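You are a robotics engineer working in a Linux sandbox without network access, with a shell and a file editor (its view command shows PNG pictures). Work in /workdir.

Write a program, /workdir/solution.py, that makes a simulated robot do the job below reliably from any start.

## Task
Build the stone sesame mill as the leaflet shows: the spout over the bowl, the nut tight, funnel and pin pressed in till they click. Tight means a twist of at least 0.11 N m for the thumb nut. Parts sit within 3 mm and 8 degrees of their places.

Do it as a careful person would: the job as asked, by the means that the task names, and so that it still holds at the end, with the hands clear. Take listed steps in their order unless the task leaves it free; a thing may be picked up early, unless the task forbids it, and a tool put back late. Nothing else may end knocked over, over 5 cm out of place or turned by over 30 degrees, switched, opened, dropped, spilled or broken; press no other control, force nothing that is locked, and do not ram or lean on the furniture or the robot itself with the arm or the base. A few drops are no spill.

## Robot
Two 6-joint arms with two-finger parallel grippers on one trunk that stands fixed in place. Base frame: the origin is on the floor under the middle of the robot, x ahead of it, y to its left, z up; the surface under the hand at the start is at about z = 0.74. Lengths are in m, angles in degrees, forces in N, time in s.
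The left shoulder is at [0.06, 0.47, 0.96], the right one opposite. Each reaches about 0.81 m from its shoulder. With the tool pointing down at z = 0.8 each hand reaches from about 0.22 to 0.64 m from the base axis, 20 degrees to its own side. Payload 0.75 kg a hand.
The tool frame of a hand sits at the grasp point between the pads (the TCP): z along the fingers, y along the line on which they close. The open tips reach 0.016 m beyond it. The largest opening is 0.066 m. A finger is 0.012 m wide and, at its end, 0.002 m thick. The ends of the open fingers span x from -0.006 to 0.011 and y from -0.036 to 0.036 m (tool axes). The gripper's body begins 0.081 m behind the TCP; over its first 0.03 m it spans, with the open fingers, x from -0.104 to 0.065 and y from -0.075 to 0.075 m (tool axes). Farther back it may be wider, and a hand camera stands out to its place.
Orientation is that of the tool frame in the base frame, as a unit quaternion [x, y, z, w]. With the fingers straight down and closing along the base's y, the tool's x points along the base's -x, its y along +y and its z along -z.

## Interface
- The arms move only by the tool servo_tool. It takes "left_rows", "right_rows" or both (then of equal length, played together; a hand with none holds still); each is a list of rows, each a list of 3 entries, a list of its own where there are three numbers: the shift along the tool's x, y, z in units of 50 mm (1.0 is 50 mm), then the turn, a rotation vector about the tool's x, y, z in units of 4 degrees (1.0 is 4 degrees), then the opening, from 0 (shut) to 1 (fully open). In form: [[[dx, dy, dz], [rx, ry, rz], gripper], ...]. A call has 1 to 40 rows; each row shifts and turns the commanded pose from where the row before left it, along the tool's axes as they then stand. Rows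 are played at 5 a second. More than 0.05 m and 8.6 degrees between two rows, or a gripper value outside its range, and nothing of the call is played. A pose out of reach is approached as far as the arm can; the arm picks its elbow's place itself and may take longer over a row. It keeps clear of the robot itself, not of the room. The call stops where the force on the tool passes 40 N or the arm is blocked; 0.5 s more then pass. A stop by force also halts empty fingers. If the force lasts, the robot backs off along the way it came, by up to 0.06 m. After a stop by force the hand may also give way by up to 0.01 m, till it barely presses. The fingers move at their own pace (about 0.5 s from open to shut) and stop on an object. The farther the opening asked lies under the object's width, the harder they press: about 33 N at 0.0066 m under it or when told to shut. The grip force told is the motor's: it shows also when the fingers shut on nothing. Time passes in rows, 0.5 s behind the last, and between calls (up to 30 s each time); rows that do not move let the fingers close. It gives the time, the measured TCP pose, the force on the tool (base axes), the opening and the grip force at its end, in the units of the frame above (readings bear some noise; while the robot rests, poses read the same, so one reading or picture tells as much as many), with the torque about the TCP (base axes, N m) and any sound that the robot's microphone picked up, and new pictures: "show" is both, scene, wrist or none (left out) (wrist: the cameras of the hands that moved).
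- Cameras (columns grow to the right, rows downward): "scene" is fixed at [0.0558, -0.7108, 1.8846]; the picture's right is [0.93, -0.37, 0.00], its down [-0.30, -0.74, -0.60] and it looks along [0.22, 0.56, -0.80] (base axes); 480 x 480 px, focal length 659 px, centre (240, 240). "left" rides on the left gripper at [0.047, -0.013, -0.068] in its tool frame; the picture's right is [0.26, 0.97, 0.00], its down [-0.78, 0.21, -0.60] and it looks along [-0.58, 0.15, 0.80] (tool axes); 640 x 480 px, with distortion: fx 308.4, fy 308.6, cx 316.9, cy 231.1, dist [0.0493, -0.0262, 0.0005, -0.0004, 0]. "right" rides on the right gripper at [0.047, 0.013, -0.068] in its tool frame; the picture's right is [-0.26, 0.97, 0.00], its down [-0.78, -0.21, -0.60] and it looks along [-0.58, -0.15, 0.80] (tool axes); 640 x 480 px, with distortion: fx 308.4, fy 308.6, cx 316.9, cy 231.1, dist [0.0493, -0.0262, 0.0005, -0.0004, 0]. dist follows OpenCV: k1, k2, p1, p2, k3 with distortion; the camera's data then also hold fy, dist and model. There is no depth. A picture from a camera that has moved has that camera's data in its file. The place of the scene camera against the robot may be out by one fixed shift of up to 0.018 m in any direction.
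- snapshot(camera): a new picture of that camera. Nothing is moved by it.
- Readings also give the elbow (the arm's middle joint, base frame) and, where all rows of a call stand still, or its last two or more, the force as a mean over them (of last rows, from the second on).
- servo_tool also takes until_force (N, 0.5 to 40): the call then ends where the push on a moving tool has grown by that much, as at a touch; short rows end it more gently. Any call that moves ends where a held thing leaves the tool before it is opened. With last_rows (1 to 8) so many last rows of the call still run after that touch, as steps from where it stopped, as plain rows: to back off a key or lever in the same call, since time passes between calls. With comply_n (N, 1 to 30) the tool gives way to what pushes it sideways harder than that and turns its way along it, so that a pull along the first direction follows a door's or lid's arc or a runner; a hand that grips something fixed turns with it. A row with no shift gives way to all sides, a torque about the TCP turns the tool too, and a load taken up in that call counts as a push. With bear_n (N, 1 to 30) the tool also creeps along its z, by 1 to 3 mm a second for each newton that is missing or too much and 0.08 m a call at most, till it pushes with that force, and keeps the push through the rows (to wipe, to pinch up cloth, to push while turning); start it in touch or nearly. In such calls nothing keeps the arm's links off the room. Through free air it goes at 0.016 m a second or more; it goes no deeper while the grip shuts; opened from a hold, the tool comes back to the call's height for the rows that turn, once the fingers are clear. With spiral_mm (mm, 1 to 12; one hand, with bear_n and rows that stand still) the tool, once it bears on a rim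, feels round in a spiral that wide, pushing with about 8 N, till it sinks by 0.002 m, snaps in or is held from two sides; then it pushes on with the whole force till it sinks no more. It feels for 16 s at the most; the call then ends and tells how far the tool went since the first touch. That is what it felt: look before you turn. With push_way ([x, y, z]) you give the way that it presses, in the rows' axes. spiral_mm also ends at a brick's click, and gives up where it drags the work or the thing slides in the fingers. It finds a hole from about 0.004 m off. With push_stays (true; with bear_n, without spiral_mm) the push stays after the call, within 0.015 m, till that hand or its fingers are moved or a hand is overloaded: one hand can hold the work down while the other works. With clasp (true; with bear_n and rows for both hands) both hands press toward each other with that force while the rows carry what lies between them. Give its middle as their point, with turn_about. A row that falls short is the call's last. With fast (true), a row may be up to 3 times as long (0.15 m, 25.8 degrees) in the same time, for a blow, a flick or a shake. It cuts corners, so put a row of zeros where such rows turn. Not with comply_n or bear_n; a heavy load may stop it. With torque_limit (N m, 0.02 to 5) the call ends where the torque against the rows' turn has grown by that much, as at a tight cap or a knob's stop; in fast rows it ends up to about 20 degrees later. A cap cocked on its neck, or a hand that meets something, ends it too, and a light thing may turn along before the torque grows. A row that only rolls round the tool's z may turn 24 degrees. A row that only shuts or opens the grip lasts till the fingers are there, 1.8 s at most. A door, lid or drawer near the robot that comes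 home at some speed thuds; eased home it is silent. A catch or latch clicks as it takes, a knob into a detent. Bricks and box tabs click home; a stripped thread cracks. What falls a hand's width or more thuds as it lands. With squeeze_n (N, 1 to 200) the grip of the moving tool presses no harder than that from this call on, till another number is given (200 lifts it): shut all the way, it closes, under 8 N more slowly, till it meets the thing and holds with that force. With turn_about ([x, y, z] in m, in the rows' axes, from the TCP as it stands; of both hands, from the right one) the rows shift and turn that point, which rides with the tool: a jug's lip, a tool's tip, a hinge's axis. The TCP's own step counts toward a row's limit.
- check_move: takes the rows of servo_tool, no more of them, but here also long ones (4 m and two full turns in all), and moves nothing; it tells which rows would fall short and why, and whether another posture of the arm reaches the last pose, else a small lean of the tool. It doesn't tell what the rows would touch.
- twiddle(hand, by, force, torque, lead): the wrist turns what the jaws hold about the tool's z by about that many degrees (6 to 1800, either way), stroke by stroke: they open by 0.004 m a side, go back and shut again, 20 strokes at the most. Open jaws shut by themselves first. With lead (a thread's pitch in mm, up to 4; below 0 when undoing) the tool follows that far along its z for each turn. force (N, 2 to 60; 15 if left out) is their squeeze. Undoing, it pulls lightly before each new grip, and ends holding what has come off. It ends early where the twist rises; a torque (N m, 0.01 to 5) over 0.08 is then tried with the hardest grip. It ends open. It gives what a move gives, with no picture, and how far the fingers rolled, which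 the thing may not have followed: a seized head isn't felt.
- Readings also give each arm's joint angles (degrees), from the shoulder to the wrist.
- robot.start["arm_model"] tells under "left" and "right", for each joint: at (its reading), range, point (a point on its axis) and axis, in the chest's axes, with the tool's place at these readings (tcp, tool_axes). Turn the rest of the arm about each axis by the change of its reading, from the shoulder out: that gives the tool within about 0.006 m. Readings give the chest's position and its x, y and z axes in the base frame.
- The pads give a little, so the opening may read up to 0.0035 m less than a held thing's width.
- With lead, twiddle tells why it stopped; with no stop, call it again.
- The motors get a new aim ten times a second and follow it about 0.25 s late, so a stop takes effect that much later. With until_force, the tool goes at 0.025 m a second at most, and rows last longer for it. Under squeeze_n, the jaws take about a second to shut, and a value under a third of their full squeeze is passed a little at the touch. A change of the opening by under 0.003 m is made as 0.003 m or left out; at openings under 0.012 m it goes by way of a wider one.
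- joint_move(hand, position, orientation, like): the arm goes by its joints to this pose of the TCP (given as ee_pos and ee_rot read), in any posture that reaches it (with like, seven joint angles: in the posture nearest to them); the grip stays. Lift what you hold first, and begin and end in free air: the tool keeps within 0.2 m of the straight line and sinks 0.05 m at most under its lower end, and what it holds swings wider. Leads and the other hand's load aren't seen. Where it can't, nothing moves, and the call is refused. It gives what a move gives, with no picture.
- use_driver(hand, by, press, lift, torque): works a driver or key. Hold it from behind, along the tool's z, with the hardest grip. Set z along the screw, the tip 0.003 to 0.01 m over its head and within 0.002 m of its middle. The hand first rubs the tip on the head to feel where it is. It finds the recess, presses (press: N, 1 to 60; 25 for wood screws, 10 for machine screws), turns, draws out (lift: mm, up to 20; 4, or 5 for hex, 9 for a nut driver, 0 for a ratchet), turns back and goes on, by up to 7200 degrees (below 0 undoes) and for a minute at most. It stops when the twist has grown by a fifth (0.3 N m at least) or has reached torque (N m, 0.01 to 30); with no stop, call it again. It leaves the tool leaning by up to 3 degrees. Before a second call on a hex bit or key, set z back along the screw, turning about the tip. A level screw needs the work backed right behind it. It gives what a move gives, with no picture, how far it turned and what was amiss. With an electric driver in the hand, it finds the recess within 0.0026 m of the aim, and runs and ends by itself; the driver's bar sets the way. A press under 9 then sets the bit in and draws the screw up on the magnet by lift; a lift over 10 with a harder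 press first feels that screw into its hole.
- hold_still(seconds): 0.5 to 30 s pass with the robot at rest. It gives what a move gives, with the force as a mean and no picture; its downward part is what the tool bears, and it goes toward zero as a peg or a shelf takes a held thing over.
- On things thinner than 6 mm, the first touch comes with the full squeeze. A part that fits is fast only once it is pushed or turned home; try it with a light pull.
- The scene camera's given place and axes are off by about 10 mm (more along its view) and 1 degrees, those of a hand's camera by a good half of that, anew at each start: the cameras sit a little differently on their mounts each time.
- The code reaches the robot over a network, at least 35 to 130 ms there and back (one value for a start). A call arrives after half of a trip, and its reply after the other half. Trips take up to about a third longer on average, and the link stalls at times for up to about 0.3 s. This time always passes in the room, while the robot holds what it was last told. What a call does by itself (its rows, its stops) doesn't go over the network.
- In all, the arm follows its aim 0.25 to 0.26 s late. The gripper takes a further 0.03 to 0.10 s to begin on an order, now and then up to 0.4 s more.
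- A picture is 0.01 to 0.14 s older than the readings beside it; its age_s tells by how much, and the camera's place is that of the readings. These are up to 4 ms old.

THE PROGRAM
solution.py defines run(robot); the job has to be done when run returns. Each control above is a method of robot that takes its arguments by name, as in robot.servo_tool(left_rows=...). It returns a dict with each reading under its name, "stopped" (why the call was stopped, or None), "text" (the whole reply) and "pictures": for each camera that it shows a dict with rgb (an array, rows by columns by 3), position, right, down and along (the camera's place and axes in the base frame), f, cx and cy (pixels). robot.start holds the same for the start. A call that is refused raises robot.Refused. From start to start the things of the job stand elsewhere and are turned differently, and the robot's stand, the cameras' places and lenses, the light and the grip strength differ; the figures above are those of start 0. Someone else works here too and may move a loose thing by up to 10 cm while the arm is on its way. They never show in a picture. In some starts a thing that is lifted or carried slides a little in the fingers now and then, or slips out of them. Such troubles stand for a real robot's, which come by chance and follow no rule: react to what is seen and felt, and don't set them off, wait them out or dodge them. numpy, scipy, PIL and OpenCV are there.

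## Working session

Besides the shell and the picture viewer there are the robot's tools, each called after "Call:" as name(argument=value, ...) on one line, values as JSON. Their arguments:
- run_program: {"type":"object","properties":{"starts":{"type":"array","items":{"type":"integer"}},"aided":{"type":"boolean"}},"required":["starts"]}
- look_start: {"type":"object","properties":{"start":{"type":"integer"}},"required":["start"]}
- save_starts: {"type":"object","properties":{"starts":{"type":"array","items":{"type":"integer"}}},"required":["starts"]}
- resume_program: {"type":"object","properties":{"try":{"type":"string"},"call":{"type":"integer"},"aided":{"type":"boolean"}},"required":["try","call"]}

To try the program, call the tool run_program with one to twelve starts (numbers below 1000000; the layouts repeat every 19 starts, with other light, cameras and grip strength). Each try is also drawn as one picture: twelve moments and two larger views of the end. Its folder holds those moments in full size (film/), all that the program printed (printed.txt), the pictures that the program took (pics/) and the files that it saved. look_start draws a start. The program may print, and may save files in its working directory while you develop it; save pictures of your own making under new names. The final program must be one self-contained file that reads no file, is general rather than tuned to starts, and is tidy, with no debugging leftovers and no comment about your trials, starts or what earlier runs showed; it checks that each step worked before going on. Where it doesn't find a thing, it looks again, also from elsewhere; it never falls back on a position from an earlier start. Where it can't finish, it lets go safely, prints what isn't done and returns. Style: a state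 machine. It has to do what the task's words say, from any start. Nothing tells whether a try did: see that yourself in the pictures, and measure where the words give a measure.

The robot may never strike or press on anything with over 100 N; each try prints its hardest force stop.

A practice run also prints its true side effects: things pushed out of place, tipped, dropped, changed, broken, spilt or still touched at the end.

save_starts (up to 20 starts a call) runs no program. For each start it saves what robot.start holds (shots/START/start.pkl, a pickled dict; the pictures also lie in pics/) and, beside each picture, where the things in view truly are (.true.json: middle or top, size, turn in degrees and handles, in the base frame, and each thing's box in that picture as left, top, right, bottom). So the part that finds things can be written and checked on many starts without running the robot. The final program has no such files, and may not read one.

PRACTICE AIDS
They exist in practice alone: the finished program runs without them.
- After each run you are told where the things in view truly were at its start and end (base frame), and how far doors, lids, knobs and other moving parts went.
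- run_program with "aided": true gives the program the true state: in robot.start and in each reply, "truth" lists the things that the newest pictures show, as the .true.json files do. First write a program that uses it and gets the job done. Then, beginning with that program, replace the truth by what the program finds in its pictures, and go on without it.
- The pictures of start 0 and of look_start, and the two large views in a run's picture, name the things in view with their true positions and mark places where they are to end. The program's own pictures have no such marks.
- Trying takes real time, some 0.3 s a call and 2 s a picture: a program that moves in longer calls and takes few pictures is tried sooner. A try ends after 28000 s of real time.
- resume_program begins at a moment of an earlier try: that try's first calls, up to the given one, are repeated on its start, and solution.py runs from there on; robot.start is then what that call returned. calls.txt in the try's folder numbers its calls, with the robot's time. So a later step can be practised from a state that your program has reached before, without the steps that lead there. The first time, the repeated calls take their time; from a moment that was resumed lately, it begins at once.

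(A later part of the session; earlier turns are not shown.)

View /workdir/runs/055_start186/film.png

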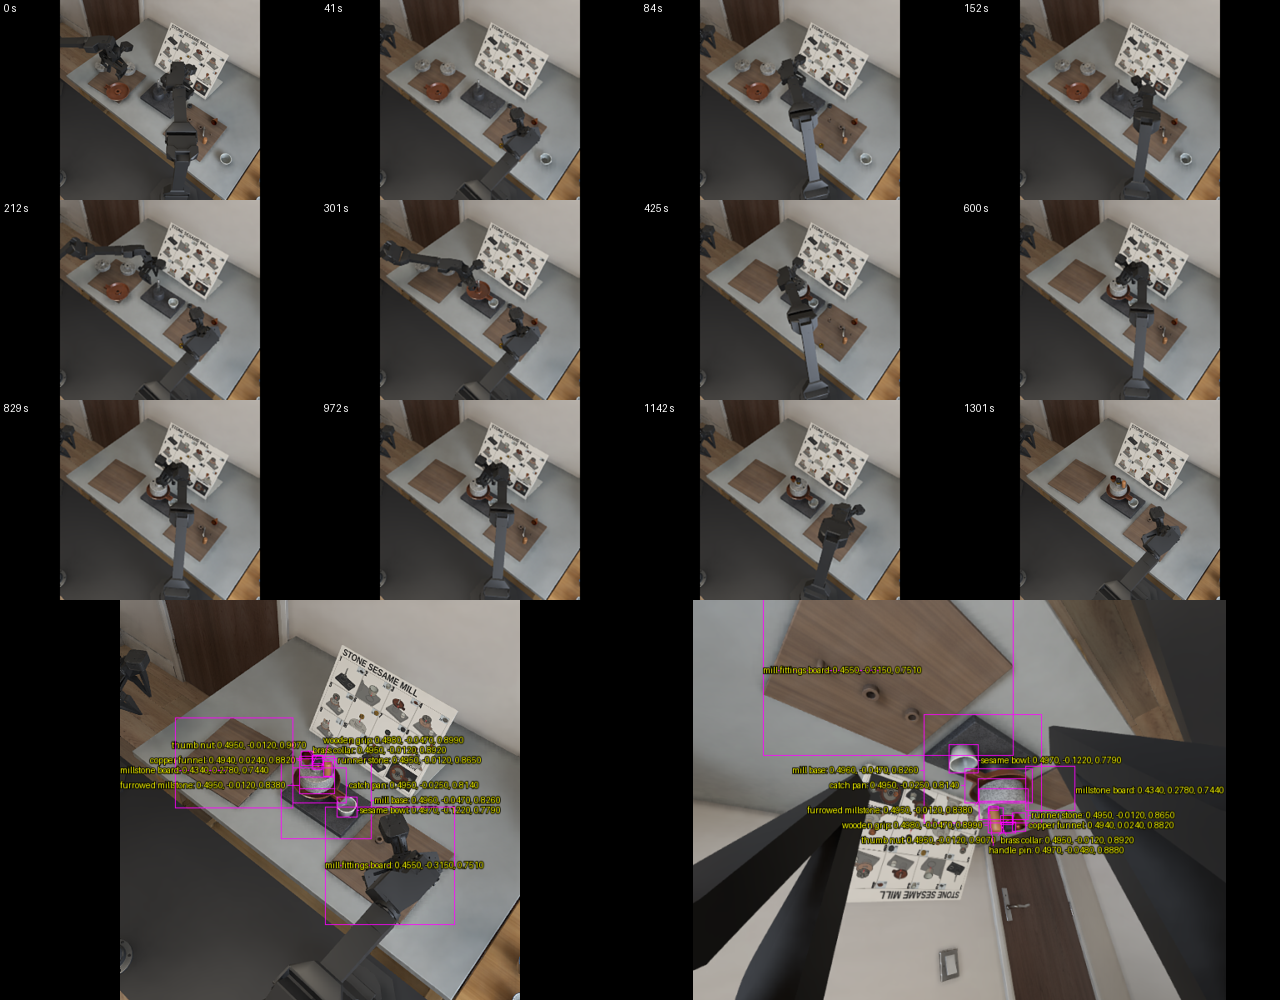

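View /workdir/runs/055_start188/film.png

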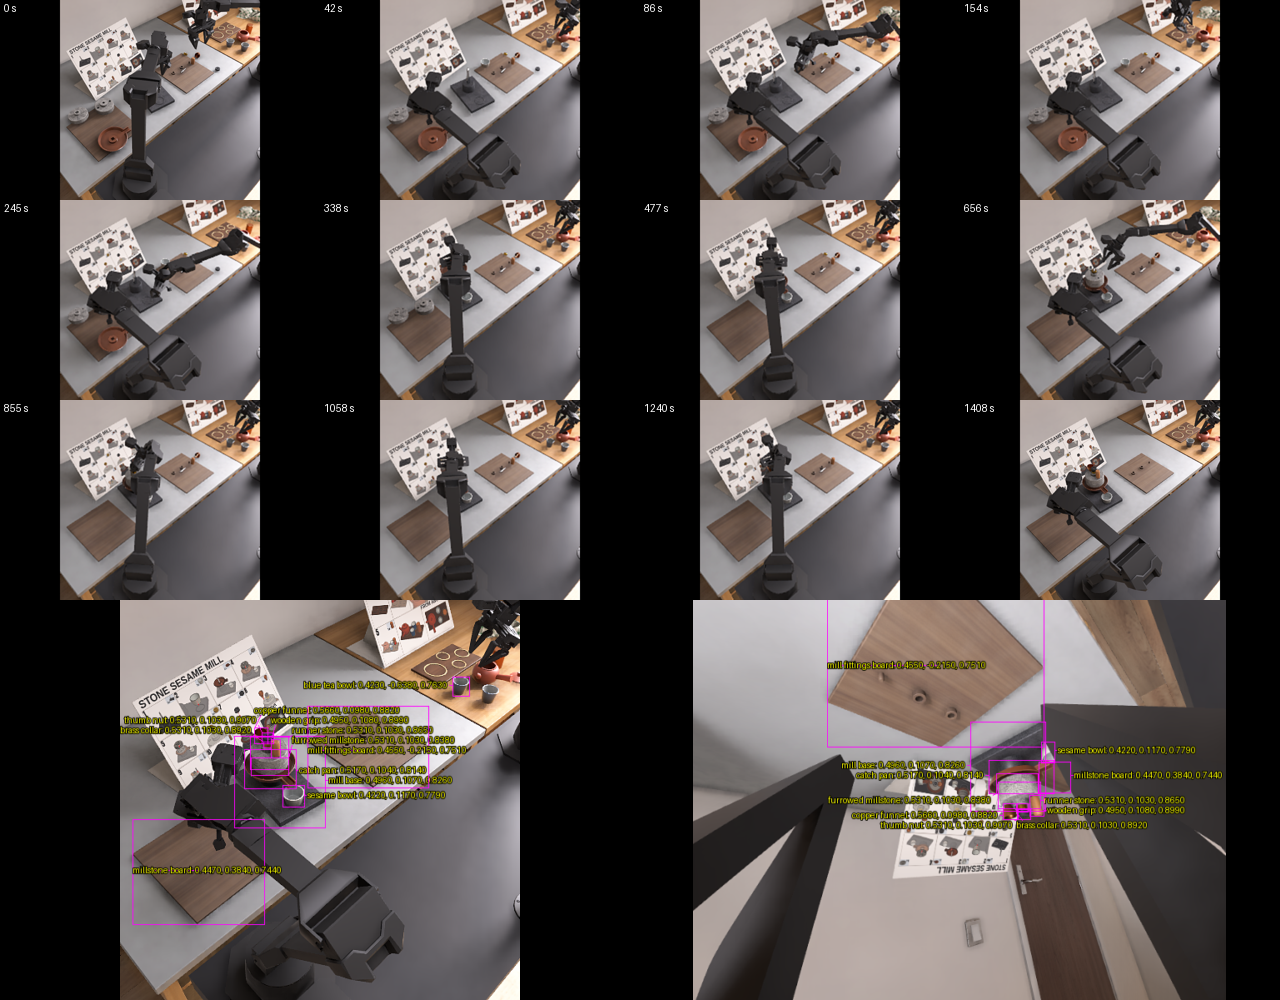

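```bash
cd /workdir && ls src && grep -n "def \|^class " solution.py | sed -n 1,220p | tail -110
```

```text
00_head.py
10_geom.py
20_arm.py
30_view.py
35_calib.py
40_shape.py
42_parts.py
45_fit.py
50_find.py
55_scene.py
60_plan.py
70_work.py
80_build.py
1012:def middle_of(kind, pose):
1016:def showing(views, point, most):
1023:def fleck_depth(pose, sights):
1035:def spout_glow(pose, sights, others=()):
1051:def oriented(kind, pose, sights, others=(), trust=0.0):
1064:def fit_resting(kind, guess, sights, others=(), hover=lambda kind, pose: 0.0, lodgings=(), roam=False):
1068:    def attempt(pose, flat, sights, searches):
1076:    def laid(rotation, spot):
1080:    def ranked(starts, sights, searches):
1106:class Finder:
1109:    def __init__(self, views, boards, known=()):
1112:    def mosaic(self, level, cell):
1118:    def guesses(self, kind, allowed):
1141:    def settle(self, kind, guess):
1148:    def find(self, kind, allowed):
1162:def disc(radius):
1166:class Scene:
1169:    def __init__(self):
1176:    def boards(self):
1179:    def supposing(self, kind, pose):
1185:    def ground(self, points):
1191:    def level(self):
1194:    def hover(self, kind, pose):
1199:    def distances(self, point):
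1202:    def map_table(self, mosaic):
1211:    def map_clutter(self, marks):
1233:    def gaps_to_things(self, points, within):
1244:    def gaps(self, points):
1252:    def clearance(self, poses, cloud):
1257:    def link_room(self, arm, postures):
1262:    def lodgings(self, kind, point):
1278:    def room_for(self, kind):
1289:    def free_spots(self, kind, arms):
1317:def box_points(x0, x1, half_width, z0, z1):
1328:def hand_cloud(width):
1338:class Hold:
1355:    def opening(self):
1358:    def style(self, height, depth, lean):
1367:    def grasps(self):
1373:    def drawbacks(self):
1399:class Move:
1411:def squared(kind, pose):
1418:def spins(kind):
1423:def eased(count):
1428:class Planner:
1431:    def __init__(self, arms, scene):
1435:    def rise(self, kind, pose):
1441:    def merits(self, kind, pose, grasps, hold):
1468:    def options(self, kind, pose, holds=HOLDS):
1472:    def pair(self, kind, start, taking, goal, leaving):
1488:    def stopovers(self, kind, arms):
1497:    def move(self, kind, seat, later=None):
1514:    def leaving(self, kind, arm, held, place):
1521:    def pressing(self, kind):
1533:    def stroke(self, kind):
1547:    def vantages(self, arm, target, distance, wishes):
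1562:    def route(self, arm, end, cloud, scene, pace=1.0):
1595:def convincing(fit, doubt=0.0):
1599:def fit_in_hand(kind, taken, view):
1601:    def fit_from(guess, slide, tip, spin, searches):
1616:class Worker:
1619:    def __init__(self, robot):
1625:    def doubt(self, kind):
1629:    def partner(self, arm):
1632:    def nearest(self, point):
1635:    def go(self, arm, posture, kind=None, held=None):
1646:    def park(self, arm):
1651:    def travel(self, arm, posture, kind=None, held=None):
1655:    def look(self, arm, target, distance, wishes):
1663:    def look_at(self, arm, kind, pose, lean):
1668:    def overview(self):
1677:    def others(self, kind, pose):
1682:    def refit(self, kind, views, spread, searches=1, guess=None):
1687:    def inspect(self, kind, guess, arm):
1695:    def candidates(self, kind, views, allowed):
1704:    def leads(self, kind, last):
1713:    def search(self, kind, arm=None):
1733:class Seat:
1770:class State(Enum):
1792:class Builder(Worker):
1795:    def __init__(self, robot):
1802:    def run(self):
1816:    def clicks(self):
1819:    def clicked(self):
1823:    def seat(self, kind):
1828:    def foresight(self, kind):
1835:    def gets_shut_in(self, kind):
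1843:    def turned_by(self, kind):
1847:    def spout_astray(self):
1850:    def askew(self, slack):
1855:    def shift_mill(self, kind, pose):
1864:    def find_base(self, views):
1874:    def watch_mill(self):
1881:    def holding(self):
1884:    def held_fast(self):
1889:    def swivelled(self):
1903:    def tipped(self):
1909:    def drawn_in(self, tool):
1919:    def height(self):
1923:    def above(self, height):
1928:    def wiggle(self, height):
1937:    def reach_for(self, kind, arm, grasp, hold):
1951:    def push_down(self, tool, depth, stray):
1966:    def let_go(self, rise=0.04):
1976:    def get_clear(self):
1982:    def securing(self):
1988:    def fit_on_seat(self, views, heights):
1998:    def fit_in_place(self, kind, views):
2014:    def inspect_seat(self):
2025:    def put_aside(self):
```

```bash
cd /workdir && grep -n "torque_limit\|twiddle" runs/055_start186/calls.txt | cut -c1-260 | tail -20; cat runs/054_start174/printed.txt; cat runs/054_start177/printed.txt
```

```text
Trouble in step ENTER (funnel): the funnel has slid in the fingers
Trouble in step ENTER (funnel): the funnel doesn't go on
Trouble in step ENTER (funnel): the funnel doesn't go on
Trouble in step ENTER (funnel): the funnel has slid in the fingers
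Trouble in step STEER (funnel): the funnel has swivelled in the fingers
Trouble in step ENTER (funnel): the funnel doesn't go on
Trouble in step ENTER (funnel): the funnel doesn't go on
Not done: funnel, handle pin, wooden grip.
Trouble in step VERIFY (wooden grip): the wooden grip isn't seen in its place
Trouble in step PLAN (wooden grip): no grasp takes the wooden grip to its place
Trouble in step PLAN (wooden grip): no grasp takes the wooden grip to its place
Trouble in step PLAN (wooden grip): no grasp takes the wooden grip to its place
Trouble in step PLAN (wooden grip): no grasp takes the wooden grip to its place
Trouble in step PLAN (wooden grip): no grasp takes the wooden grip to its place
Trouble in step PLAN (wooden grip): no grasp takes the wooden grip to its place
Trouble in step PLAN (wooden grip): no grasp takes the wooden grip to its place
Not done: wooden grip.
```

```bash
cd /workdir && sed -n 1730,2369p solution.py | head -330
```

```text
# ---------------------------------------------------------------- the job

@dataclass(frozen=True)
class Seat:
    """Where a part belongs: on which thing and how far along that one's x and z. From `entry` above that place
    it slides on, and its opening catches within `play`; from `ready` above it, it can be let go (all in mm)."""
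    on: Kind
    x: float
    z: float
    entry: float
    play: float
    ready: float = 3.5


# In the leaflet's order. The base's x, and the runner's once it is on, point toward the bowl.
SEATS = {
    bowl: Seat(base, 110, 22, 5, 1.8),
    pan: Seat(base, 0, 66, 106, 3.5),
    bed: Seat(base, 0, 80, 92, 3.5),
    runner: Seat(base, 0, 104, 68, 3.2),
    collar: Seat(runner, 0, 42, 26, 3.0),
    nut: Seat(runner, 0, 55.3, 13.4, 1.8, 10),
    funnel: Seat(runner, -36, 16.3, 12, 1.8, 8.5),
    pin: Seat(runner, 36, 16.1, 13.5, 1.8, 10.5),
    grip: Seat(pin, 0, 16, 40, 2.2),
}
RIDERS = (funnel, pin, grip)
# By how much the runner may seem to be turned once each of these parts is on.
SLACK = {runner: 1.6, pin: 2.5, grip: 3.5}
THREAD_PITCH = 1.25 * MM
TIGHT = 0.11  # N m
PUSHES = (4, 8, 11, 14, 17, 20, 23, 26)  # N
PATIENCE = 7  # troubles with one part before it is given up
SPOUT_TRUST = 1.0  # how much the place where the spout should be is favoured
CEILING = 1.01  # a hand that backs off rises no higher
LIFTING_REACH = 0.61  # how far from its shoulder an arm lifts a stone
# Where to try in turn, in units of a seat's play: along the hand camera's line of sight and across it.
PROBES = [(0, 0), (0, 0), (1, 0), (-1, 0), (0, 1), (0, -1), (2, 0), (-2, 0), (1, 1), (-1, -1), (1, -1), (-1, 1), (0, 0)]


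class State(Enum):
    SURVEY = auto()
    FIND_MILL = auto()
    CHOOSE = auto()
    LOCATE = auto()
    PLAN = auto()
    AIM = auto()
    PICK = auto()
    CARRY = auto()
    STEER = auto()
    ENTER = auto()
    LOWER = auto()
    PUSH = auto()
    PRESS = auto()
    RELEASE = auto()
    ALIGN = auto()
    TIGHTEN = auto()
    VERIFY = auto()
    RECOVER = auto()
    FINISH = auto()


class Builder(Worker):
    """The state machine. Each state is the method of its name and returns the next state."""

    def __init__(self, robot):
        super().__init__(robot)
        self.robot, self.built, self.shut_in, self.mill_moved = robot, [], list(SEATS), False
        self.kind, self.move, self.arm = None, None, self.arms[0]
        self.alignments, self.after_aligning = 0, State.VERIFY
        self.clicks_before, self.tight_at, self.detours = 0, None, Counter()

    def run(self):
        """Pictures that show too little can make a reckoning fail outright; that is a trouble like any other."""
        state = State.SURVEY
        while state is not None:
            try:
                state = getattr(self, state.name.lower())()
            except (Trouble, self.robot.Refused, ValueError, LookupError, cv2.error) as trouble:
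                print(f"Trouble in step {state.name} ({self.kind.name if self.kind else 'table'}): {trouble}")
                self.troubles[self.kind] += 1
                self.mill_moved |= state in (State.ALIGN, State.TIGHTEN, State.PRESS, State.VERIFY)
                state = None if state is State.FINISH else State.RECOVER

    # ---- helpers

    def clicks(self):
        return sum(arm.clicks for arm in self.arms)

    def clicked(self):
        """Whether the part is one that clicks in, and has done so since it was picked up."""
        return self.kind in PRESSES and self.clicks() > self.clicks_before

    def seat(self, kind):
        seat = SEATS[kind]
        carrier = self.scene.poses[seat.on] if seat.on in [base] + self.built else self.seat(seat.on)
        return carrier @ upright([seat.x * MM, 0, seat.z * MM])

    def foresight(self, kind):
        """A planner for the scene as it will be when a part's turn has come."""
        scene = self.scene
        for part in itertools.takewhile(lambda part: part is not kind, SEATS):
            scene = scene.supposing(part, self.seat(part))
        return Planner(self.arms, scene)

    def gets_shut_in(self, kind):
        """Whether the growing mill would keep the hands from a part that they can still take."""
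        if kind not in self.scene.poses or self.troubles[kind] > PATIENCE / 2:
            return False
        pose = self.scene.poses[kind]
        now, later = (planner.options(kind, pose).max() for planner in (self.planner, self.foresight(kind)))
        return later < min(now - 0.3, 2.0) and now > 0

    def turned_by(self, kind):
        """How far a part is turned about the vertical from the way it belongs."""
        return wrapped(bearing(self.seat(kind).R.T @ self.scene.poses[kind].R[:, 0]), kind.period)

    def spout_astray(self):
        return self.kind is pan and abs(self.turned_by(pan)) > 45

    def askew(self, slack):
        """Whether the runner needs turning, and a hand can do that."""
        turned = abs(self.turned_by(runner)) > slack + 0.15 * self.alignments
        return turned and self.alignments < 14 and self.planner.stroke(runner) is not None

    def shift_mill(self, kind, pose):
        """Puts one piece of the mill at a pose in the scene, and with it the rest. The runner turns by itself."""
        poses = self.scene.poses
        change, shift = pose @ poses[kind].inverse(), pose.p - poses[kind].p
        for piece in [base] + self.built:
            rides = kind is base or (kind is runner and piece in RIDERS)
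            poses[piece] = change @ poses[piece] if rides else poses[piece].moved(shift)
        poses[kind] = pose

    def find_base(self, views):
        """Finds the base in pictures of the whole table; returns close ones of it."""
        self.scene.poses.setdefault(base, upright([0, 0, 0]))
        poses = Finder(views, {}).find(base, self.scene.table)
        if not poses:
            raise Trouble("the base isn't found")
        self.shift_mill(base, poses[0])
        spindle, wishes = poses[0].place([0, 0, 0.11]), [(-35, 15), (0, 32), (35, 15)]
        return [view for arm in self.arms[::-1] for view in self.look(arm, spindle, 0.19, wishes)]

    def watch_mill(self):
        """Makes sure that the idle hand's camera shows the base in its place; the other arm may hide much of it."""
        fit = self.refit(base, [self.partner(self.arm).snapshot()], freedom(3, 1, 0.2, 2))
        self.mill_moved = not convincing(fit, -0.03 - 0.05 * self.troubles[self.kind])
        if self.mill_moved:
            raise Trouble("the base isn't where it was")

    def holding(self):
        return self.move is not None and self.move.held is not None and self.move.arm.width > 4 * MM

    def held_fast(self):
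        """Whether the part in the fingers is on its seat and has clicked in or keeps the hand from rising."""
        seated = np.linalg.norm((self.arm.pose @ self.move.held).p - self.seat(self.kind).p) < 8 * MM
        return seated and (self.clicked() or self.arm.adrift or self.arm.lag[2] < -0.012)

    def swivelled(self):
        """Measures how the part lies in the fingers, unless they hide it; tells whether it has turned much in them."""
        move, taken = self.move, self.move.taken
        if not self.holding():
            raise Trouble(f"the {self.kind.name} has left the fingers")
        view = move.arm.snapshot()
        fit, slid = fit_in_hand(self.kind, taken, view)
        if slid.evidence > max(fit.support + 0.08, 0.3):
            move.taken, fit = slid.pose, slid
        move.held = fit.pose
        if move.to_seat and fit.count and not convincing(fit, 0.06):
            raise Trouble(f"the {self.kind.name} has slid in the fingers")
        return angle_between(fit.pose.axis, taken.axis) > 12

    def tipped(self):
        """Whether the held part has come to lean, as it does when one side of its foot is held up."""
        view = self.arm.snapshot()
        self.move.held = self.move.taken = fit_in_hand(self.kind, self.move.held, view)[1].pose
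        return angle_between((view.tool @ self.move.held).axis, UP) > 2.4

    def drawn_in(self, tool):
        """Slides a stone that lies too far off to be lifted toward the shoulder; gives the tool's pose after that."""
        pose = self.scene.poses[self.kind]
        way = (SHOULDER[self.arm.side] - pose.p) * [1, 1, 0]
        too_far = self.kind in (bed, runner) and np.linalg.norm(way) > LIFTING_REACH
        if too_far and self.scene.hover(self.kind, pose) < 5 * MM:
            tool = tool.moved(way - LIFTING_REACH * unit(way))
            self.arm.glide(tool.moved(0.014 * UP), step=0.004)
        return tool

    def height(self):
        """How far the held part is above its goal."""
        return ((self.move.arm.pose @ self.move.held).p - self.move.goal.p)[2]

    def above(self, height):
        """The tool pose that holds the part so far above its goal."""
        way = self.move.goal.axis if self.move.to_seat else UP
        return self.move.goal.moved(height * way) @ self.move.held.inverse()

    def wiggle(self, height):
        """Rocks the part about its axis and round a small circle while leading it down to a height."""
        move, postures = self.move, []
        for phase in np.linspace(0, 2 * np.pi, 25):
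            shift = about_z(np.degrees(3 * phase)) @ [1.5 * MM * np.sin(phase / 2), 0, height]
            part = move.goal @ upright(shift, 4 * np.sin(2 * phase))
            postures.append(move.arm.joints_for(part @ move.held.inverse()))
        move.arm.follow(postures)

    def reach_for(self, kind, arm, grasp, hold):
        """Brings the open fingers to a part where it sits on the mill. If it shows badly, the runner is gone by."""
        pose, self.arm, arm.opening = self.scene.poses[kind], arm, hold.opening
        self.travel(arm, arm.joints_for((pose @ grasp).moved(0.04 * UP)))
        views = [arm.snapshot()]
        for seen in (kind, runner):
            fit = self.refit(seen, views, freedom(1, 1.5, 0.1, 0.1), 2)
            if seen is not pin and fit.count > 20:
                break
        if not convincing(fit):
            raise Trouble(f"the {seen.name} isn't where it was")
        self.scene.poses[kind] = pose.moved(fit.pose.p - self.scene.poses[seen].p)
        arm.come_down(self.scene.poses[kind] @ grasp, (1.2 if hold.plunge else 1.8) * MM)

    def push_down(self, tool, depth, stray):
        """Pushes down from a tool pose harder and harder, till it clicks or the tool has sunk or strayed too far.
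        The tall funnel jams if it is pushed aslant, so there the aim leads against the hand's drift."""
        arm, sag, lead = self.arm, self.arm.sag, np.zeros(3)
        for push in PUSHES:
            gone, force = arm.pose.p - tool.p, arm.reply[arm.side + "_force"][2]
            if self.clicked() or -gone[2] > depth or np.hypot(*gone[:2]) > stray or force > 31:
                break
            lead -= 0.7 * gone * [1, 1, 0] * (self.kind is funnel)
            aim = tool.moved(lead + min(gone[2], 0) * UP)
            sways = [about_z(phase) @ [1.5 * MM, 0, 0] for phase in range(0, 360, 45) if push > 16] + [np.zeros(3)]
            arm.follow([arm.joints_for(aim.moved(sway)) for sway in sways], push=push, rest=2)
            arm.sag = arm.sag - 0.6 * (arm.q - arm.goal) * WRIST
        arm.sag = sag

    def let_go(self, rise=0.04):
        """Frees the fingers and raises the hand. Wedged in the funnel's mouth, they would take it along."""
        arm = self.arm
        arm.load = 0.0
        if not arm.opening:
            arm.grip(arm.width + 0.0123)
        elif self.kind is funnel and arm.opening < HOLDS[funnel].width:
            arm.grip(PRESSES[funnel].width)
        arm.glide(arm.pose.moved(rise * UP), rest=0)

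    def get_clear(self):
        """Opens and raises the hand if it is shut or close to something."""
        arm = self.arm
        if not arm.opening or self.scene.clearance(arm.tool_at([arm.q]), hand_cloud(arm.width))[0] < 0.015:
            self.let_go()

    def securing(self):
        """The state that follows once the part is on its seat."""
        if self.kind is nut and not self.tight_at:
            return State.TIGHTEN
        return State.PRESS if self.kind in PRESSES and not self.clicked() else State.VERIFY

    def fit_on_seat(self, views, heights):
        """Fits the part at these heights over its seat. The pin may lean there while it is loose."""
        kind, seat = self.kind, self.seat(self.kind)
        leans = [np.eye(3)] + [turn(about_z(heading) @ [11, 0, 0]) for heading in range(0, 360, 60) if kind is pin]
        starts = [seat.turned(lean, seat.p + 2 * MM * UP).moved(height * UP) for height in heights for lean in leans]
        spread, others = freedom(1.5, 3, 3 if kind is pin else 2, 2), self.others(kind, seat)
        fit = max((fit_shape(kind.shape, start, in_room(views), spread, others) for start in starts),
                  key=lambda fit: fit.support)
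        return fit

    def fit_in_place(self, kind, views):
        """Fits a part where it belongs. One that rides on the runner tells how far the runner is turned."""
        poses, carrier = self.scene.poses, SEATS[kind].on
        if kind in (bowl, funnel, pin):
            self.shift_mill(carrier, self.refit(carrier, views, freedom(1.5, 1.5, 0.2, 0.5)).pose)
            poses[kind] = self.seat(kind)
        spread, seat = freedom(2 if kind is pin else 1.5, 3, 3 if kind in (bowl, grip) else 1.5, 3), self.seat(kind)
        guesses = [seat.turned(about_z(angle), poses[runner].p) for angle in (-7, 7) if kind in RIDERS]
        fit = max((self.refit(kind, views, spread, 2, guess) for guess in [poses[kind]] + guesses),
                  key=lambda fit: fit.support)
        if kind in RIDERS and convincing(fit):
            angle = bearing(middle_of(kind, fit.pose) - poses[runner].p) - bearing(seat.p - poses[runner].p)
            self.shift_mill(runner, poses[runner].spun(angle))
            poses[kind] = self.seat(kind)
        return fit

    def inspect_seat(self):
        """The part's pose if it is on its seat or has got stuck above it, else None."""
        kind, seat, entry = self.kind, self.seat(self.kind), SEATS[self.kind].entry * MM
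        views = self.close_ups = self.look_at(self.arm, kind, seat.moved(0.3 * entry * UP), 20)
        fit = self.fit_on_seat(views, np.arange(0, entry, 6 * MM))
        if not convincing(fit, self.doubt(kind)):
            return None
        if kind.period:
            return oriented(kind, fit.pose, in_room(views), self.others(kind, seat), SPOUT_TRUST)
        return squared(kind, fit.pose)

    def put_aside(self):
        """Changes the move to end where the part was taken or on free ground, but not where it has just failed.
        If the part lies too badly in the fingers to be set down upright, the hand goes down as it was meant to."""
        kind, move, origin = self.kind, self.move, self.scene.poses[self.kind]
        places = [origin] if self.scene.hover(kind, origin) < 5 * MM else []
        places += self.planner.stopovers(kind, [self.arm])
        places = [place for place in places if move.to_seat or np.linalg.norm(place.p - move.goal.p) > 0.03]
        for held, place in itertools.product((move.held, move.grasp.inverse()), places):
            tool = self.planner.leaving(kind, self.arm, held, place)
            if tool is not None:
                goal = tool @ move.held
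                self.move = replace(move, goal=goal.moved(max(-self.scene.hover(kind, goal), 0) * UP), to_seat=False)
                return State.CARRY
        raise Trouble(f"the {kind.name} can't be put down")

    # ---- states

    def survey(self):
        """Calibrates the arms from pictures of the table and finds the things on it."""
        for arm in self.arms:
            arm.errors = np.zeros_like(arm.errors)
        scene, views = self.scene, self.overview()
        calibrate(self.arms, views, 10)
        miss, _ = calibrate(self.arms, views, 0.7)
        if miss > 0.6:
            raise Trouble("the pictures don't agree with each other")
        for arm in self.arms:
            arm.cast = colour_cast([view for view in views if view.arm is arm])
        scene.map_table(Mosaic(views, TABLE_TOP, CELL))
        close = self.find_base(views)
        _, marks = calibrate(self.arms, views + close, 0.7)
        self.shift_mill(base, self.refit(base, close, freedom(2, 2, 0.3, 1), 2).pose)
        if not all(convincing(self.refit(base, [view], freedom(1, 1, 0.2, 0.5))) for view in close):
            raise Trouble("the base isn't where it was")
        scene.map_clutter(marks)
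```

```bash
cd /workdir && sed -n 2058,2369p solution.py
```

```text
            raise Trouble("the base isn't where it was")
        scene.map_clutter(marks)
        finder = Finder(views, {})
        for kind in FIXED[1:] + LOOSE:
            finder.boards = scene.boards
            for pose in finder.find(kind, scene.room_for(kind))[:1]:
                scene.poses[kind] = squared(kind, pose)
        return State.CHOOSE

    def find_mill(self):
        """Looks for the base anew. Found just where it was, it may be largely hidden."""
        last, close = self.scene.poses[base], self.find_base(self.overview())
        fit = self.refit(base, close, freedom(2, 1, 0.2, 1), 2)
        if not convincing(fit, -0.1 * (np.linalg.norm(fit.pose.p - last.p) < 3 * MM)):
            self.shift_mill(base, last)
            raise Trouble("the base isn't found")
        self.shift_mill(base, fit.pose)
        self.mill_moved = False
        return State.CHOOSE

    def choose(self):
        """Goes by the leaflet's order, but first takes out of the way what would get shut in."""
        self.shut_in = [kind for kind in self.shut_in if self.gets_shut_in(kind)]
        self.kind, self.move = next((kind for kind in self.shut_in + list(SEATS) if kind not in self.built), None), None
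        if self.kind is None or self.troubles[self.kind] > PATIENCE:
            return State.FINISH
        return State.FIND_MILL if self.mill_moved else State.LOCATE

    def locate(self):
        """Finds out just how the part lies, wherever it has got to."""
        kind, last, seat, pose = self.kind, self.scene.poses.get(self.kind), self.seat(self.kind), None
        if last is None or np.hypot(*(last.p - seat.p)[:2]) < 0.02:
            pose = self.inspect_seat()
        on_seat, pose = pose is not None, pose or self.search(kind, self.move and self.move.arm)
        if pose is None:
            self.mill_moved = True
            raise Trouble(f"the {kind.name} isn't found")
        self.scene.poses[kind] = pose
        down = on_seat and ((pose.p - seat.p)[2] < SEATS[kind].ready * MM or self.clicked())
        return self.securing() if down and kind is not bowl and not self.spout_astray() else State.PLAN

    def plan(self):
        """Chooses arm and grasp. An arm grasps best what it has seen itself."""
        self.planner.whim = 0.1 * self.troubles[self.kind]
        later = self.foresight(self.kind) if self.kind in self.shut_in else None
        again, self.move = self.move is not None, self.planner.move(self.kind, self.seat(self.kind), later)
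        if self.move is None:
            raise Trouble(f"no grasp takes the {self.kind.name} to its place")
        self.arm = self.move.arm
        if self.close_ups[0].arm is not self.arm and not again:
            return State.LOCATE
        return State.AIM if self.move.to_seat else State.PICK

    def aim(self):
        """Measures the seat with the camera of the hand that will bring the part."""
        kind, move, carrier = self.kind, self.move, SEATS[self.kind].on
        spin = self.seat(kind).inverse() @ move.goal
        target = (kind, move.goal) if kind is bowl else (carrier, self.scene.poses[carrier])
        spread = freedom(2, 1, 1.5 if carrier is pin else 0.2, 4 if carrier is runner else 1)
        fit = self.refit(carrier, self.look_at(move.arm, *target, 18), spread, 2)
        if not convincing(fit):
            self.mill_moved = True
            raise Trouble(f"the {carrier.name} isn't where it was")
        self.shift_mill(carrier, fit.pose)
        move.goal = self.seat(kind) @ spin
        if kind in PRESSES and not self.troubles[kind] and self.askew(2.3):
            self.after_aligning = State.PLAN
            return State.ALIGN
        return State.PICK

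    def pick(self):
        kind, move, hold = self.kind, self.move, HOLDS[self.kind]
        arm, pose = move.arm, self.scene.poses[kind]
        rise, arm.opening = self.planner.rise(kind, pose), hold.opening
        self.travel(arm, arm.joints_for((pose @ move.grasp).moved((rise + 0.012) * UP)))
        self.watch_mill()
        arm.glide((pose @ move.grasp).moved(0.032 * UP))
        arm.learn(0.55)
        view = arm.snapshot()
        fit = self.refit(kind, [view], freedom(1.5, 0.7, 0.5, 1))
        shift = np.linalg.norm(fit.pose.p - pose.p)
        if not convincing(fit, 0.7 * self.doubt(kind)) or shift > 4 * MM:
            raise Trouble(f"the {kind.name} isn't where it was")
        views = [view] + [seen for seen in self.close_ups if seen.arm is arm and shift < 2 * MM]
        tool = self.refit(kind, views, freedom(1.5, 0.7, 0.5, 2)).pose @ move.grasp
        arm.come_down(tool, 1.8 * MM)
        view = arm.snapshot()
        taken = view.tool.inverse() @ self.refit(kind, [view] + views, freedom(1.5, 0.7, 0.5, 2)).pose
        arm.grip(0.0, hold.squeeze)
        if not max(hold.width - 8 * MM, 4 * MM) < arm.width < hold.width + 4 * MM:
            raise Trouble(f"the fingers missed the {kind.name}")
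        move.held = move.taken = taken.moved([0, -taken.place(move.grasp.p * UP)[1], 0])
        arm.load, self.clicks_before = hold.weight, self.clicks()
        arm.glide(self.drawn_in(tool).moved(rise * UP), rest=2)
        return State.STEER if self.swivelled() else State.CARRY

    def carry(self):
        """Brings the part over its goal."""
        kind, arm = self.kind, self.move.arm
        rise = self.planner.rise(kind, self.move.goal) + 0.008
        self.travel(arm, arm.joints_for(self.above(rise)), kind, self.move.held)
        if self.swivelled():
            return State.STEER
        if not self.move.to_seat:
            return State.LOWER
        self.watch_mill()
        return State.ENTER

    def steer(self):
        """Fits the end of the move to the way in which the part has come to lie in the fingers."""
        self.troubles[self.kind] += 1
        tool = self.planner.leaving(self.kind, self.arm, self.move.held, self.move.goal)
        if tool is None or self.troubles[self.kind] > PATIENCE:
            raise Trouble(f"the {self.kind.name} has swivelled in the fingers")
        self.move.goal = tool @ self.move.held
        return State.CARRY

    def enter(self):
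        """Feels for the seat's opening, a little to one side after another, till the part slides on.
        The bowl's seat is too shallow to be felt for sure; so in the end the bowl is put down anyway, and looked at."""
        kind, move, arm = self.kind, self.move, self.move.arm
        entry, play, goal = SEATS[kind].entry * MM, SEATS[kind].play * MM, move.goal
        sight = about_z(bearing(goal.p - (arm.pose @ arm.camera_mount()).p))
        for count, (along, across) in enumerate(PROBES, 1):
            move.goal = goal.moved(sight @ [along * play, across * play, 0])
            arm.come_down(self.above(entry + 5 * MM), 0.7 * play)
            arm.glide(self.above(entry - (8 + arm.load) * MM), step=0.003, push=1.5)
            slid_on = not (kind is bowl and self.tipped()) and self.height() < entry - 3.8 * MM
            if slid_on or (kind is bowl and count == len(PROBES)):
                return State.RELEASE if kind in (bowl, nut) else State.LOWER
            arm.glide(self.above(entry + 0.03))
            move.goal = goal
            if self.swivelled():
                return State.STEER
        raise Trouble(f"the {kind.name} doesn't go on")

    def lower(self):
        """Leads the part down till it rests, rocking it where it catches. A push on the grip would slant the pin."""
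        arm, stuck = self.move.arm, 0
        ready = (SEATS[self.kind].ready if self.move.to_seat else Seat.ready) * MM
        lowest = -1 * MM if self.kind is grip and self.move.to_seat else ready - 0.0085
        while self.height() > (ready - 0.5 * MM if stuck else 1 * MM) and stuck < 3:
            before = self.height()
            if stuck and self.move.to_seat:
                self.wiggle(max(before - 0.016, ready - 0.0115))
            else:
                arm.glide(self.above(max(before - 0.022, lowest)), step=0.004)
            stuck = stuck + 1 if before - self.height() < 2 * MM else 0
        return State.PUSH if self.kind is pin and self.move.to_seat else State.RELEASE

    def push(self):
        """Let go, the pin would stand loose; so it is pushed home at once, as far as the fingers hold on it."""
        self.push_down(self.above(self.height()), self.height() + 2 * MM, 3.3 * MM)
        return State.RELEASE

    def release(self):
        kind, move, arm = self.kind, self.move, self.move.arm
        place = Pose(self.seat(kind).p, move.goal.R) if move.to_seat else move.goal
        self.scene.poses[kind] = place.moved(max(self.height(), 0) * UP)
        arm.load = 0.0
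        arm.relax(self.above(self.height() - 1 * MM))
        move.held = None
        self.let_go(self.planner.rise(kind, move.goal))
        if move.to_seat:
            return self.securing()
        self.detours[kind] += 1
        if self.detours[kind] > PATIENCE:
            raise Trouble(f"the {kind.name} gets no nearer to its place")
        return State.CHOOSE

    def align(self):
        """Turns the runner by its boss toward where the hole for the pin faces the bowl."""
        self.alignments += 1
        pose, (arm, run) = self.scene.poses[runner], self.planner.stroke(runner)
        span = max(10 * (len(run.p) - 1), 5)
        angle = np.clip(self.turned_by(runner), -span, span)
        grasp = run[round((span - angle) / 20)]
        self.reach_for(runner, arm, grasp, HOLDS[runner])
        arm.grip(0.0, 20)
        arc = [self.scene.poses[runner].spun(-part) for part in np.linspace(0, angle, int(abs(angle) / 5) + 2)]
        arm.follow([arm.joints_for(step @ grasp) for step in arc], twist=-0.1 * np.sign(angle), rest=2)
        self.scene.poses[runner] = pose
        self.shift_mill(runner, Pose(pose.p, arc[-1].R))
        self.let_go()
        return self.after_aligning

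    def press(self):
        """Sets a stiff arm on the part, holds it upright and pushes till it clicks."""
        kind, hold = self.kind, PRESSES[self.kind]
        band = hold.spots[0][0] * MM * UP * (kind is pin)
        self.scene.poses[kind] = Pose(self.scene.poses[kind].place(band) - band, self.seat(kind).R)
        arm, grasp = self.planner.pressing(kind)
        self.reach_for(kind, arm, grasp, hold)
        tool = self.scene.poses[kind] @ grasp
        if hold.squeeze:
            arm.grip(0.0, hold.squeeze)
            if arm.width < 0.5 * hold.width:
                raise Trouble(f"the fingers missed the {kind.name}")
            fit = self.fit_on_seat([arm.snapshot()], [7 * MM])
            if convincing(fit, SMALL_DOUBT):
                tool = arm.pose.turned(swing(fit.pose.axis, UP), fit.pose.place(4 * MM * UP))
        tool = tool.moved(-hold.plunge * UP)
        arm.glide(tool, step=0.002)
        self.push_down(tool, 0.012, 5.5 * MM)
        arm.relax(arm.pose)
        self.let_go()
        if not self.clicked():
            raise Trouble(f"the {kind.name} doesn't click")
        return State.VERIFY

    def tighten(self):
        """Runs the nut down stroke by stroke till, firmly held, it has twice borne well over the twist asked for.

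        The twist is what the hand reads beyond its friction at the same point of a free stroke; the first is made
        with open fingers. Their squeeze is raised only as far as needed, so that they slip before the mill turns along.
        """
        arm, run = self.planner.stroke(nut) or (None, None)
        if arm is None:
            raise Trouble("no hand can turn the thumb nut")
        self.reach_for(nut, arm, run[0], HOLDS[nut])
        pose, floor, step = self.scene.poses[nut], self.seat(nut).p[2], THREAD_PITCH / len(HEADINGS)
        friction, stalls, squeeze, due = defaultdict(list), [0.0, 0.0], 0.0, pose.p[2] + 1.5 * MM
        while squeeze < 50:
            height, postures, stalled = min(pose.p[2], due) - floor, list(arm.joints_for(pose @ run)), False
            for reached in range(2, len(postures), 2):
                arm.follow(postures[reached - 1:reached + 1], push=1.5)
                reading = arm.reply[arm.side + "_moment"][2]
                friction[reached] += [reading] * int(not squeeze or height > 3 * MM)
                twist = reading - np.median(friction[reached])
                if twist > 0.08 and height <= 3 * MM:
                    stalls, stalled = sorted(stalls + [twist * (squeeze > 14)]), True
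                    break
            if stalls[-2] > (1.6 if squeeze < 28 else 1.15) * TIGHT:
                self.tight_at = stalls[-2]
                self.let_go()
                return State.VERIFY
            sunk = step * reached * (squeeze and not stalled)
            pose, due = pose.moved(-sunk * UP * (pose.p[2] > floor)), due - max(sunk, step * len(postures) / 2)
            arm.grip(HOLDS[nut].opening)
            arm.follow(list(arm.joints_for(pose @ run))[reached::-1], rest=2)
            arm.learn(0.4)
            self.scene.poses[nut] = pose
            seen = self.refit(nut, [arm.snapshot()], freedom(0.6, 1.2, 0.1, 0.1))
            if not convincing(seen):
                raise Trouble("the thumb nut isn't on the spindle")
            pose = pose.moved(0.4 * (seen.pose.p - pose.p) * UP)
            squeeze = 8 if height > 5.5 * MM else max(11, squeeze * (1.17 if stalled or height < 1 * MM else 1))
            arm.grip(0.0, squeeze)
        raise Trouble("the thumb nut doesn't come tight")

    def verify(self):
        """Looks whether the part sits in its place. The runner's turn is told by its marks, later by the funnel,
        which cannot lean as the pin can."""
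        kind, poses, seat = self.kind, self.scene.poses, self.seat(self.kind)
        poses[kind] = Pose(seat.p, poses[kind].R) if kind is runner else seat
        views = self.look_at(self.arm, kind, seat, 25)
        fit, seat = self.fit_in_place(kind, views), self.seat(kind)
        if not convincing(fit):
            raise Trouble(f"the {kind.name} isn't seen in its place")
        if kind in (pan, runner):
            seen = oriented(kind, fit.pose, in_room(views), self.others(kind, seat), SPOUT_TRUST)
            poses[kind] = seat.spun(bearing(seat.R.T @ seen.R[:, 0]))
        shift, tilt = np.linalg.norm(fit.pose.p - seat.p), angle_between(fit.pose.axis, seat.axis)
        if shift > 3.6 * MM or tilt > (2.2 if kind is bowl else 7) or self.spout_astray():
            raise Trouble(f"the {kind.name} isn't in its place")
        if kind in (pin, grip):
            self.fit_in_place(funnel, self.look_at(self.arm, funnel, poses[funnel], 25))
            poses[kind] = self.seat(kind)
        if kind in SLACK and self.askew(SLACK[kind]):
            self.after_aligning = State.VERIFY
            return State.ALIGN
        self.built.append(kind)
        return State.CHOOSE

    def recover(self):
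        """Gets the hand clear after a trouble, putting down what it holds, and takes the step up again."""
        kind, move, arm = self.kind, self.move, self.arm
        if kind is None or self.troubles[kind] > PATIENCE + 4:
            return State.FINISH if self.troubles[kind] > PATIENCE else State.SURVEY
        if self.holding() and not self.held_fast():
            rise = min(self.planner.rise(kind, arm.pose @ move.held), CEILING - arm.pose.p[2])
            arm.glide(arm.pose.moved(max(rise, 0) * UP))
            return State.RECOVER if self.held_fast() else self.put_aside()
        if move is not None and move.held is not None:
            lost, move.held = arm.pose @ move.held, None
            self.scene.poses[kind] = lost.moved(-self.scene.hover(kind, lost) * UP)
            arm.relax(arm.pose)
        self.get_clear()
        return State.CHOOSE

    def finish(self):
        """Sets down whatever is still held, gets the hands clear and tells what is left undone."""
        missing = [kind.name for kind in SEATS if kind not in self.built]
        if runner in self.built and abs(self.turned_by(runner)) > 6:
            missing.append("turning the runner stone's hole for the pin toward the bowl")
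        if missing:
            print(f"Not done: {', '.join(missing)}.")
        else:
            print(f"The mill is built. The thumb nut bore {self.tight_at:.2f} N m; funnel and pin clicked.")
        if self.holding():
            drop = self.scene.hover(self.kind, self.arm.pose @ self.move.held)
            with suppress(Stopped):
                self.arm.glide(self.arm.pose.moved(-drop * UP), until_force=15)
        with suppress(Stopped):
            self.get_clear()
        for arm in self.arms * 3:
            with suppress(Stopped):
                self.park(arm)


def run(robot):
    Builder(robot).run()
```

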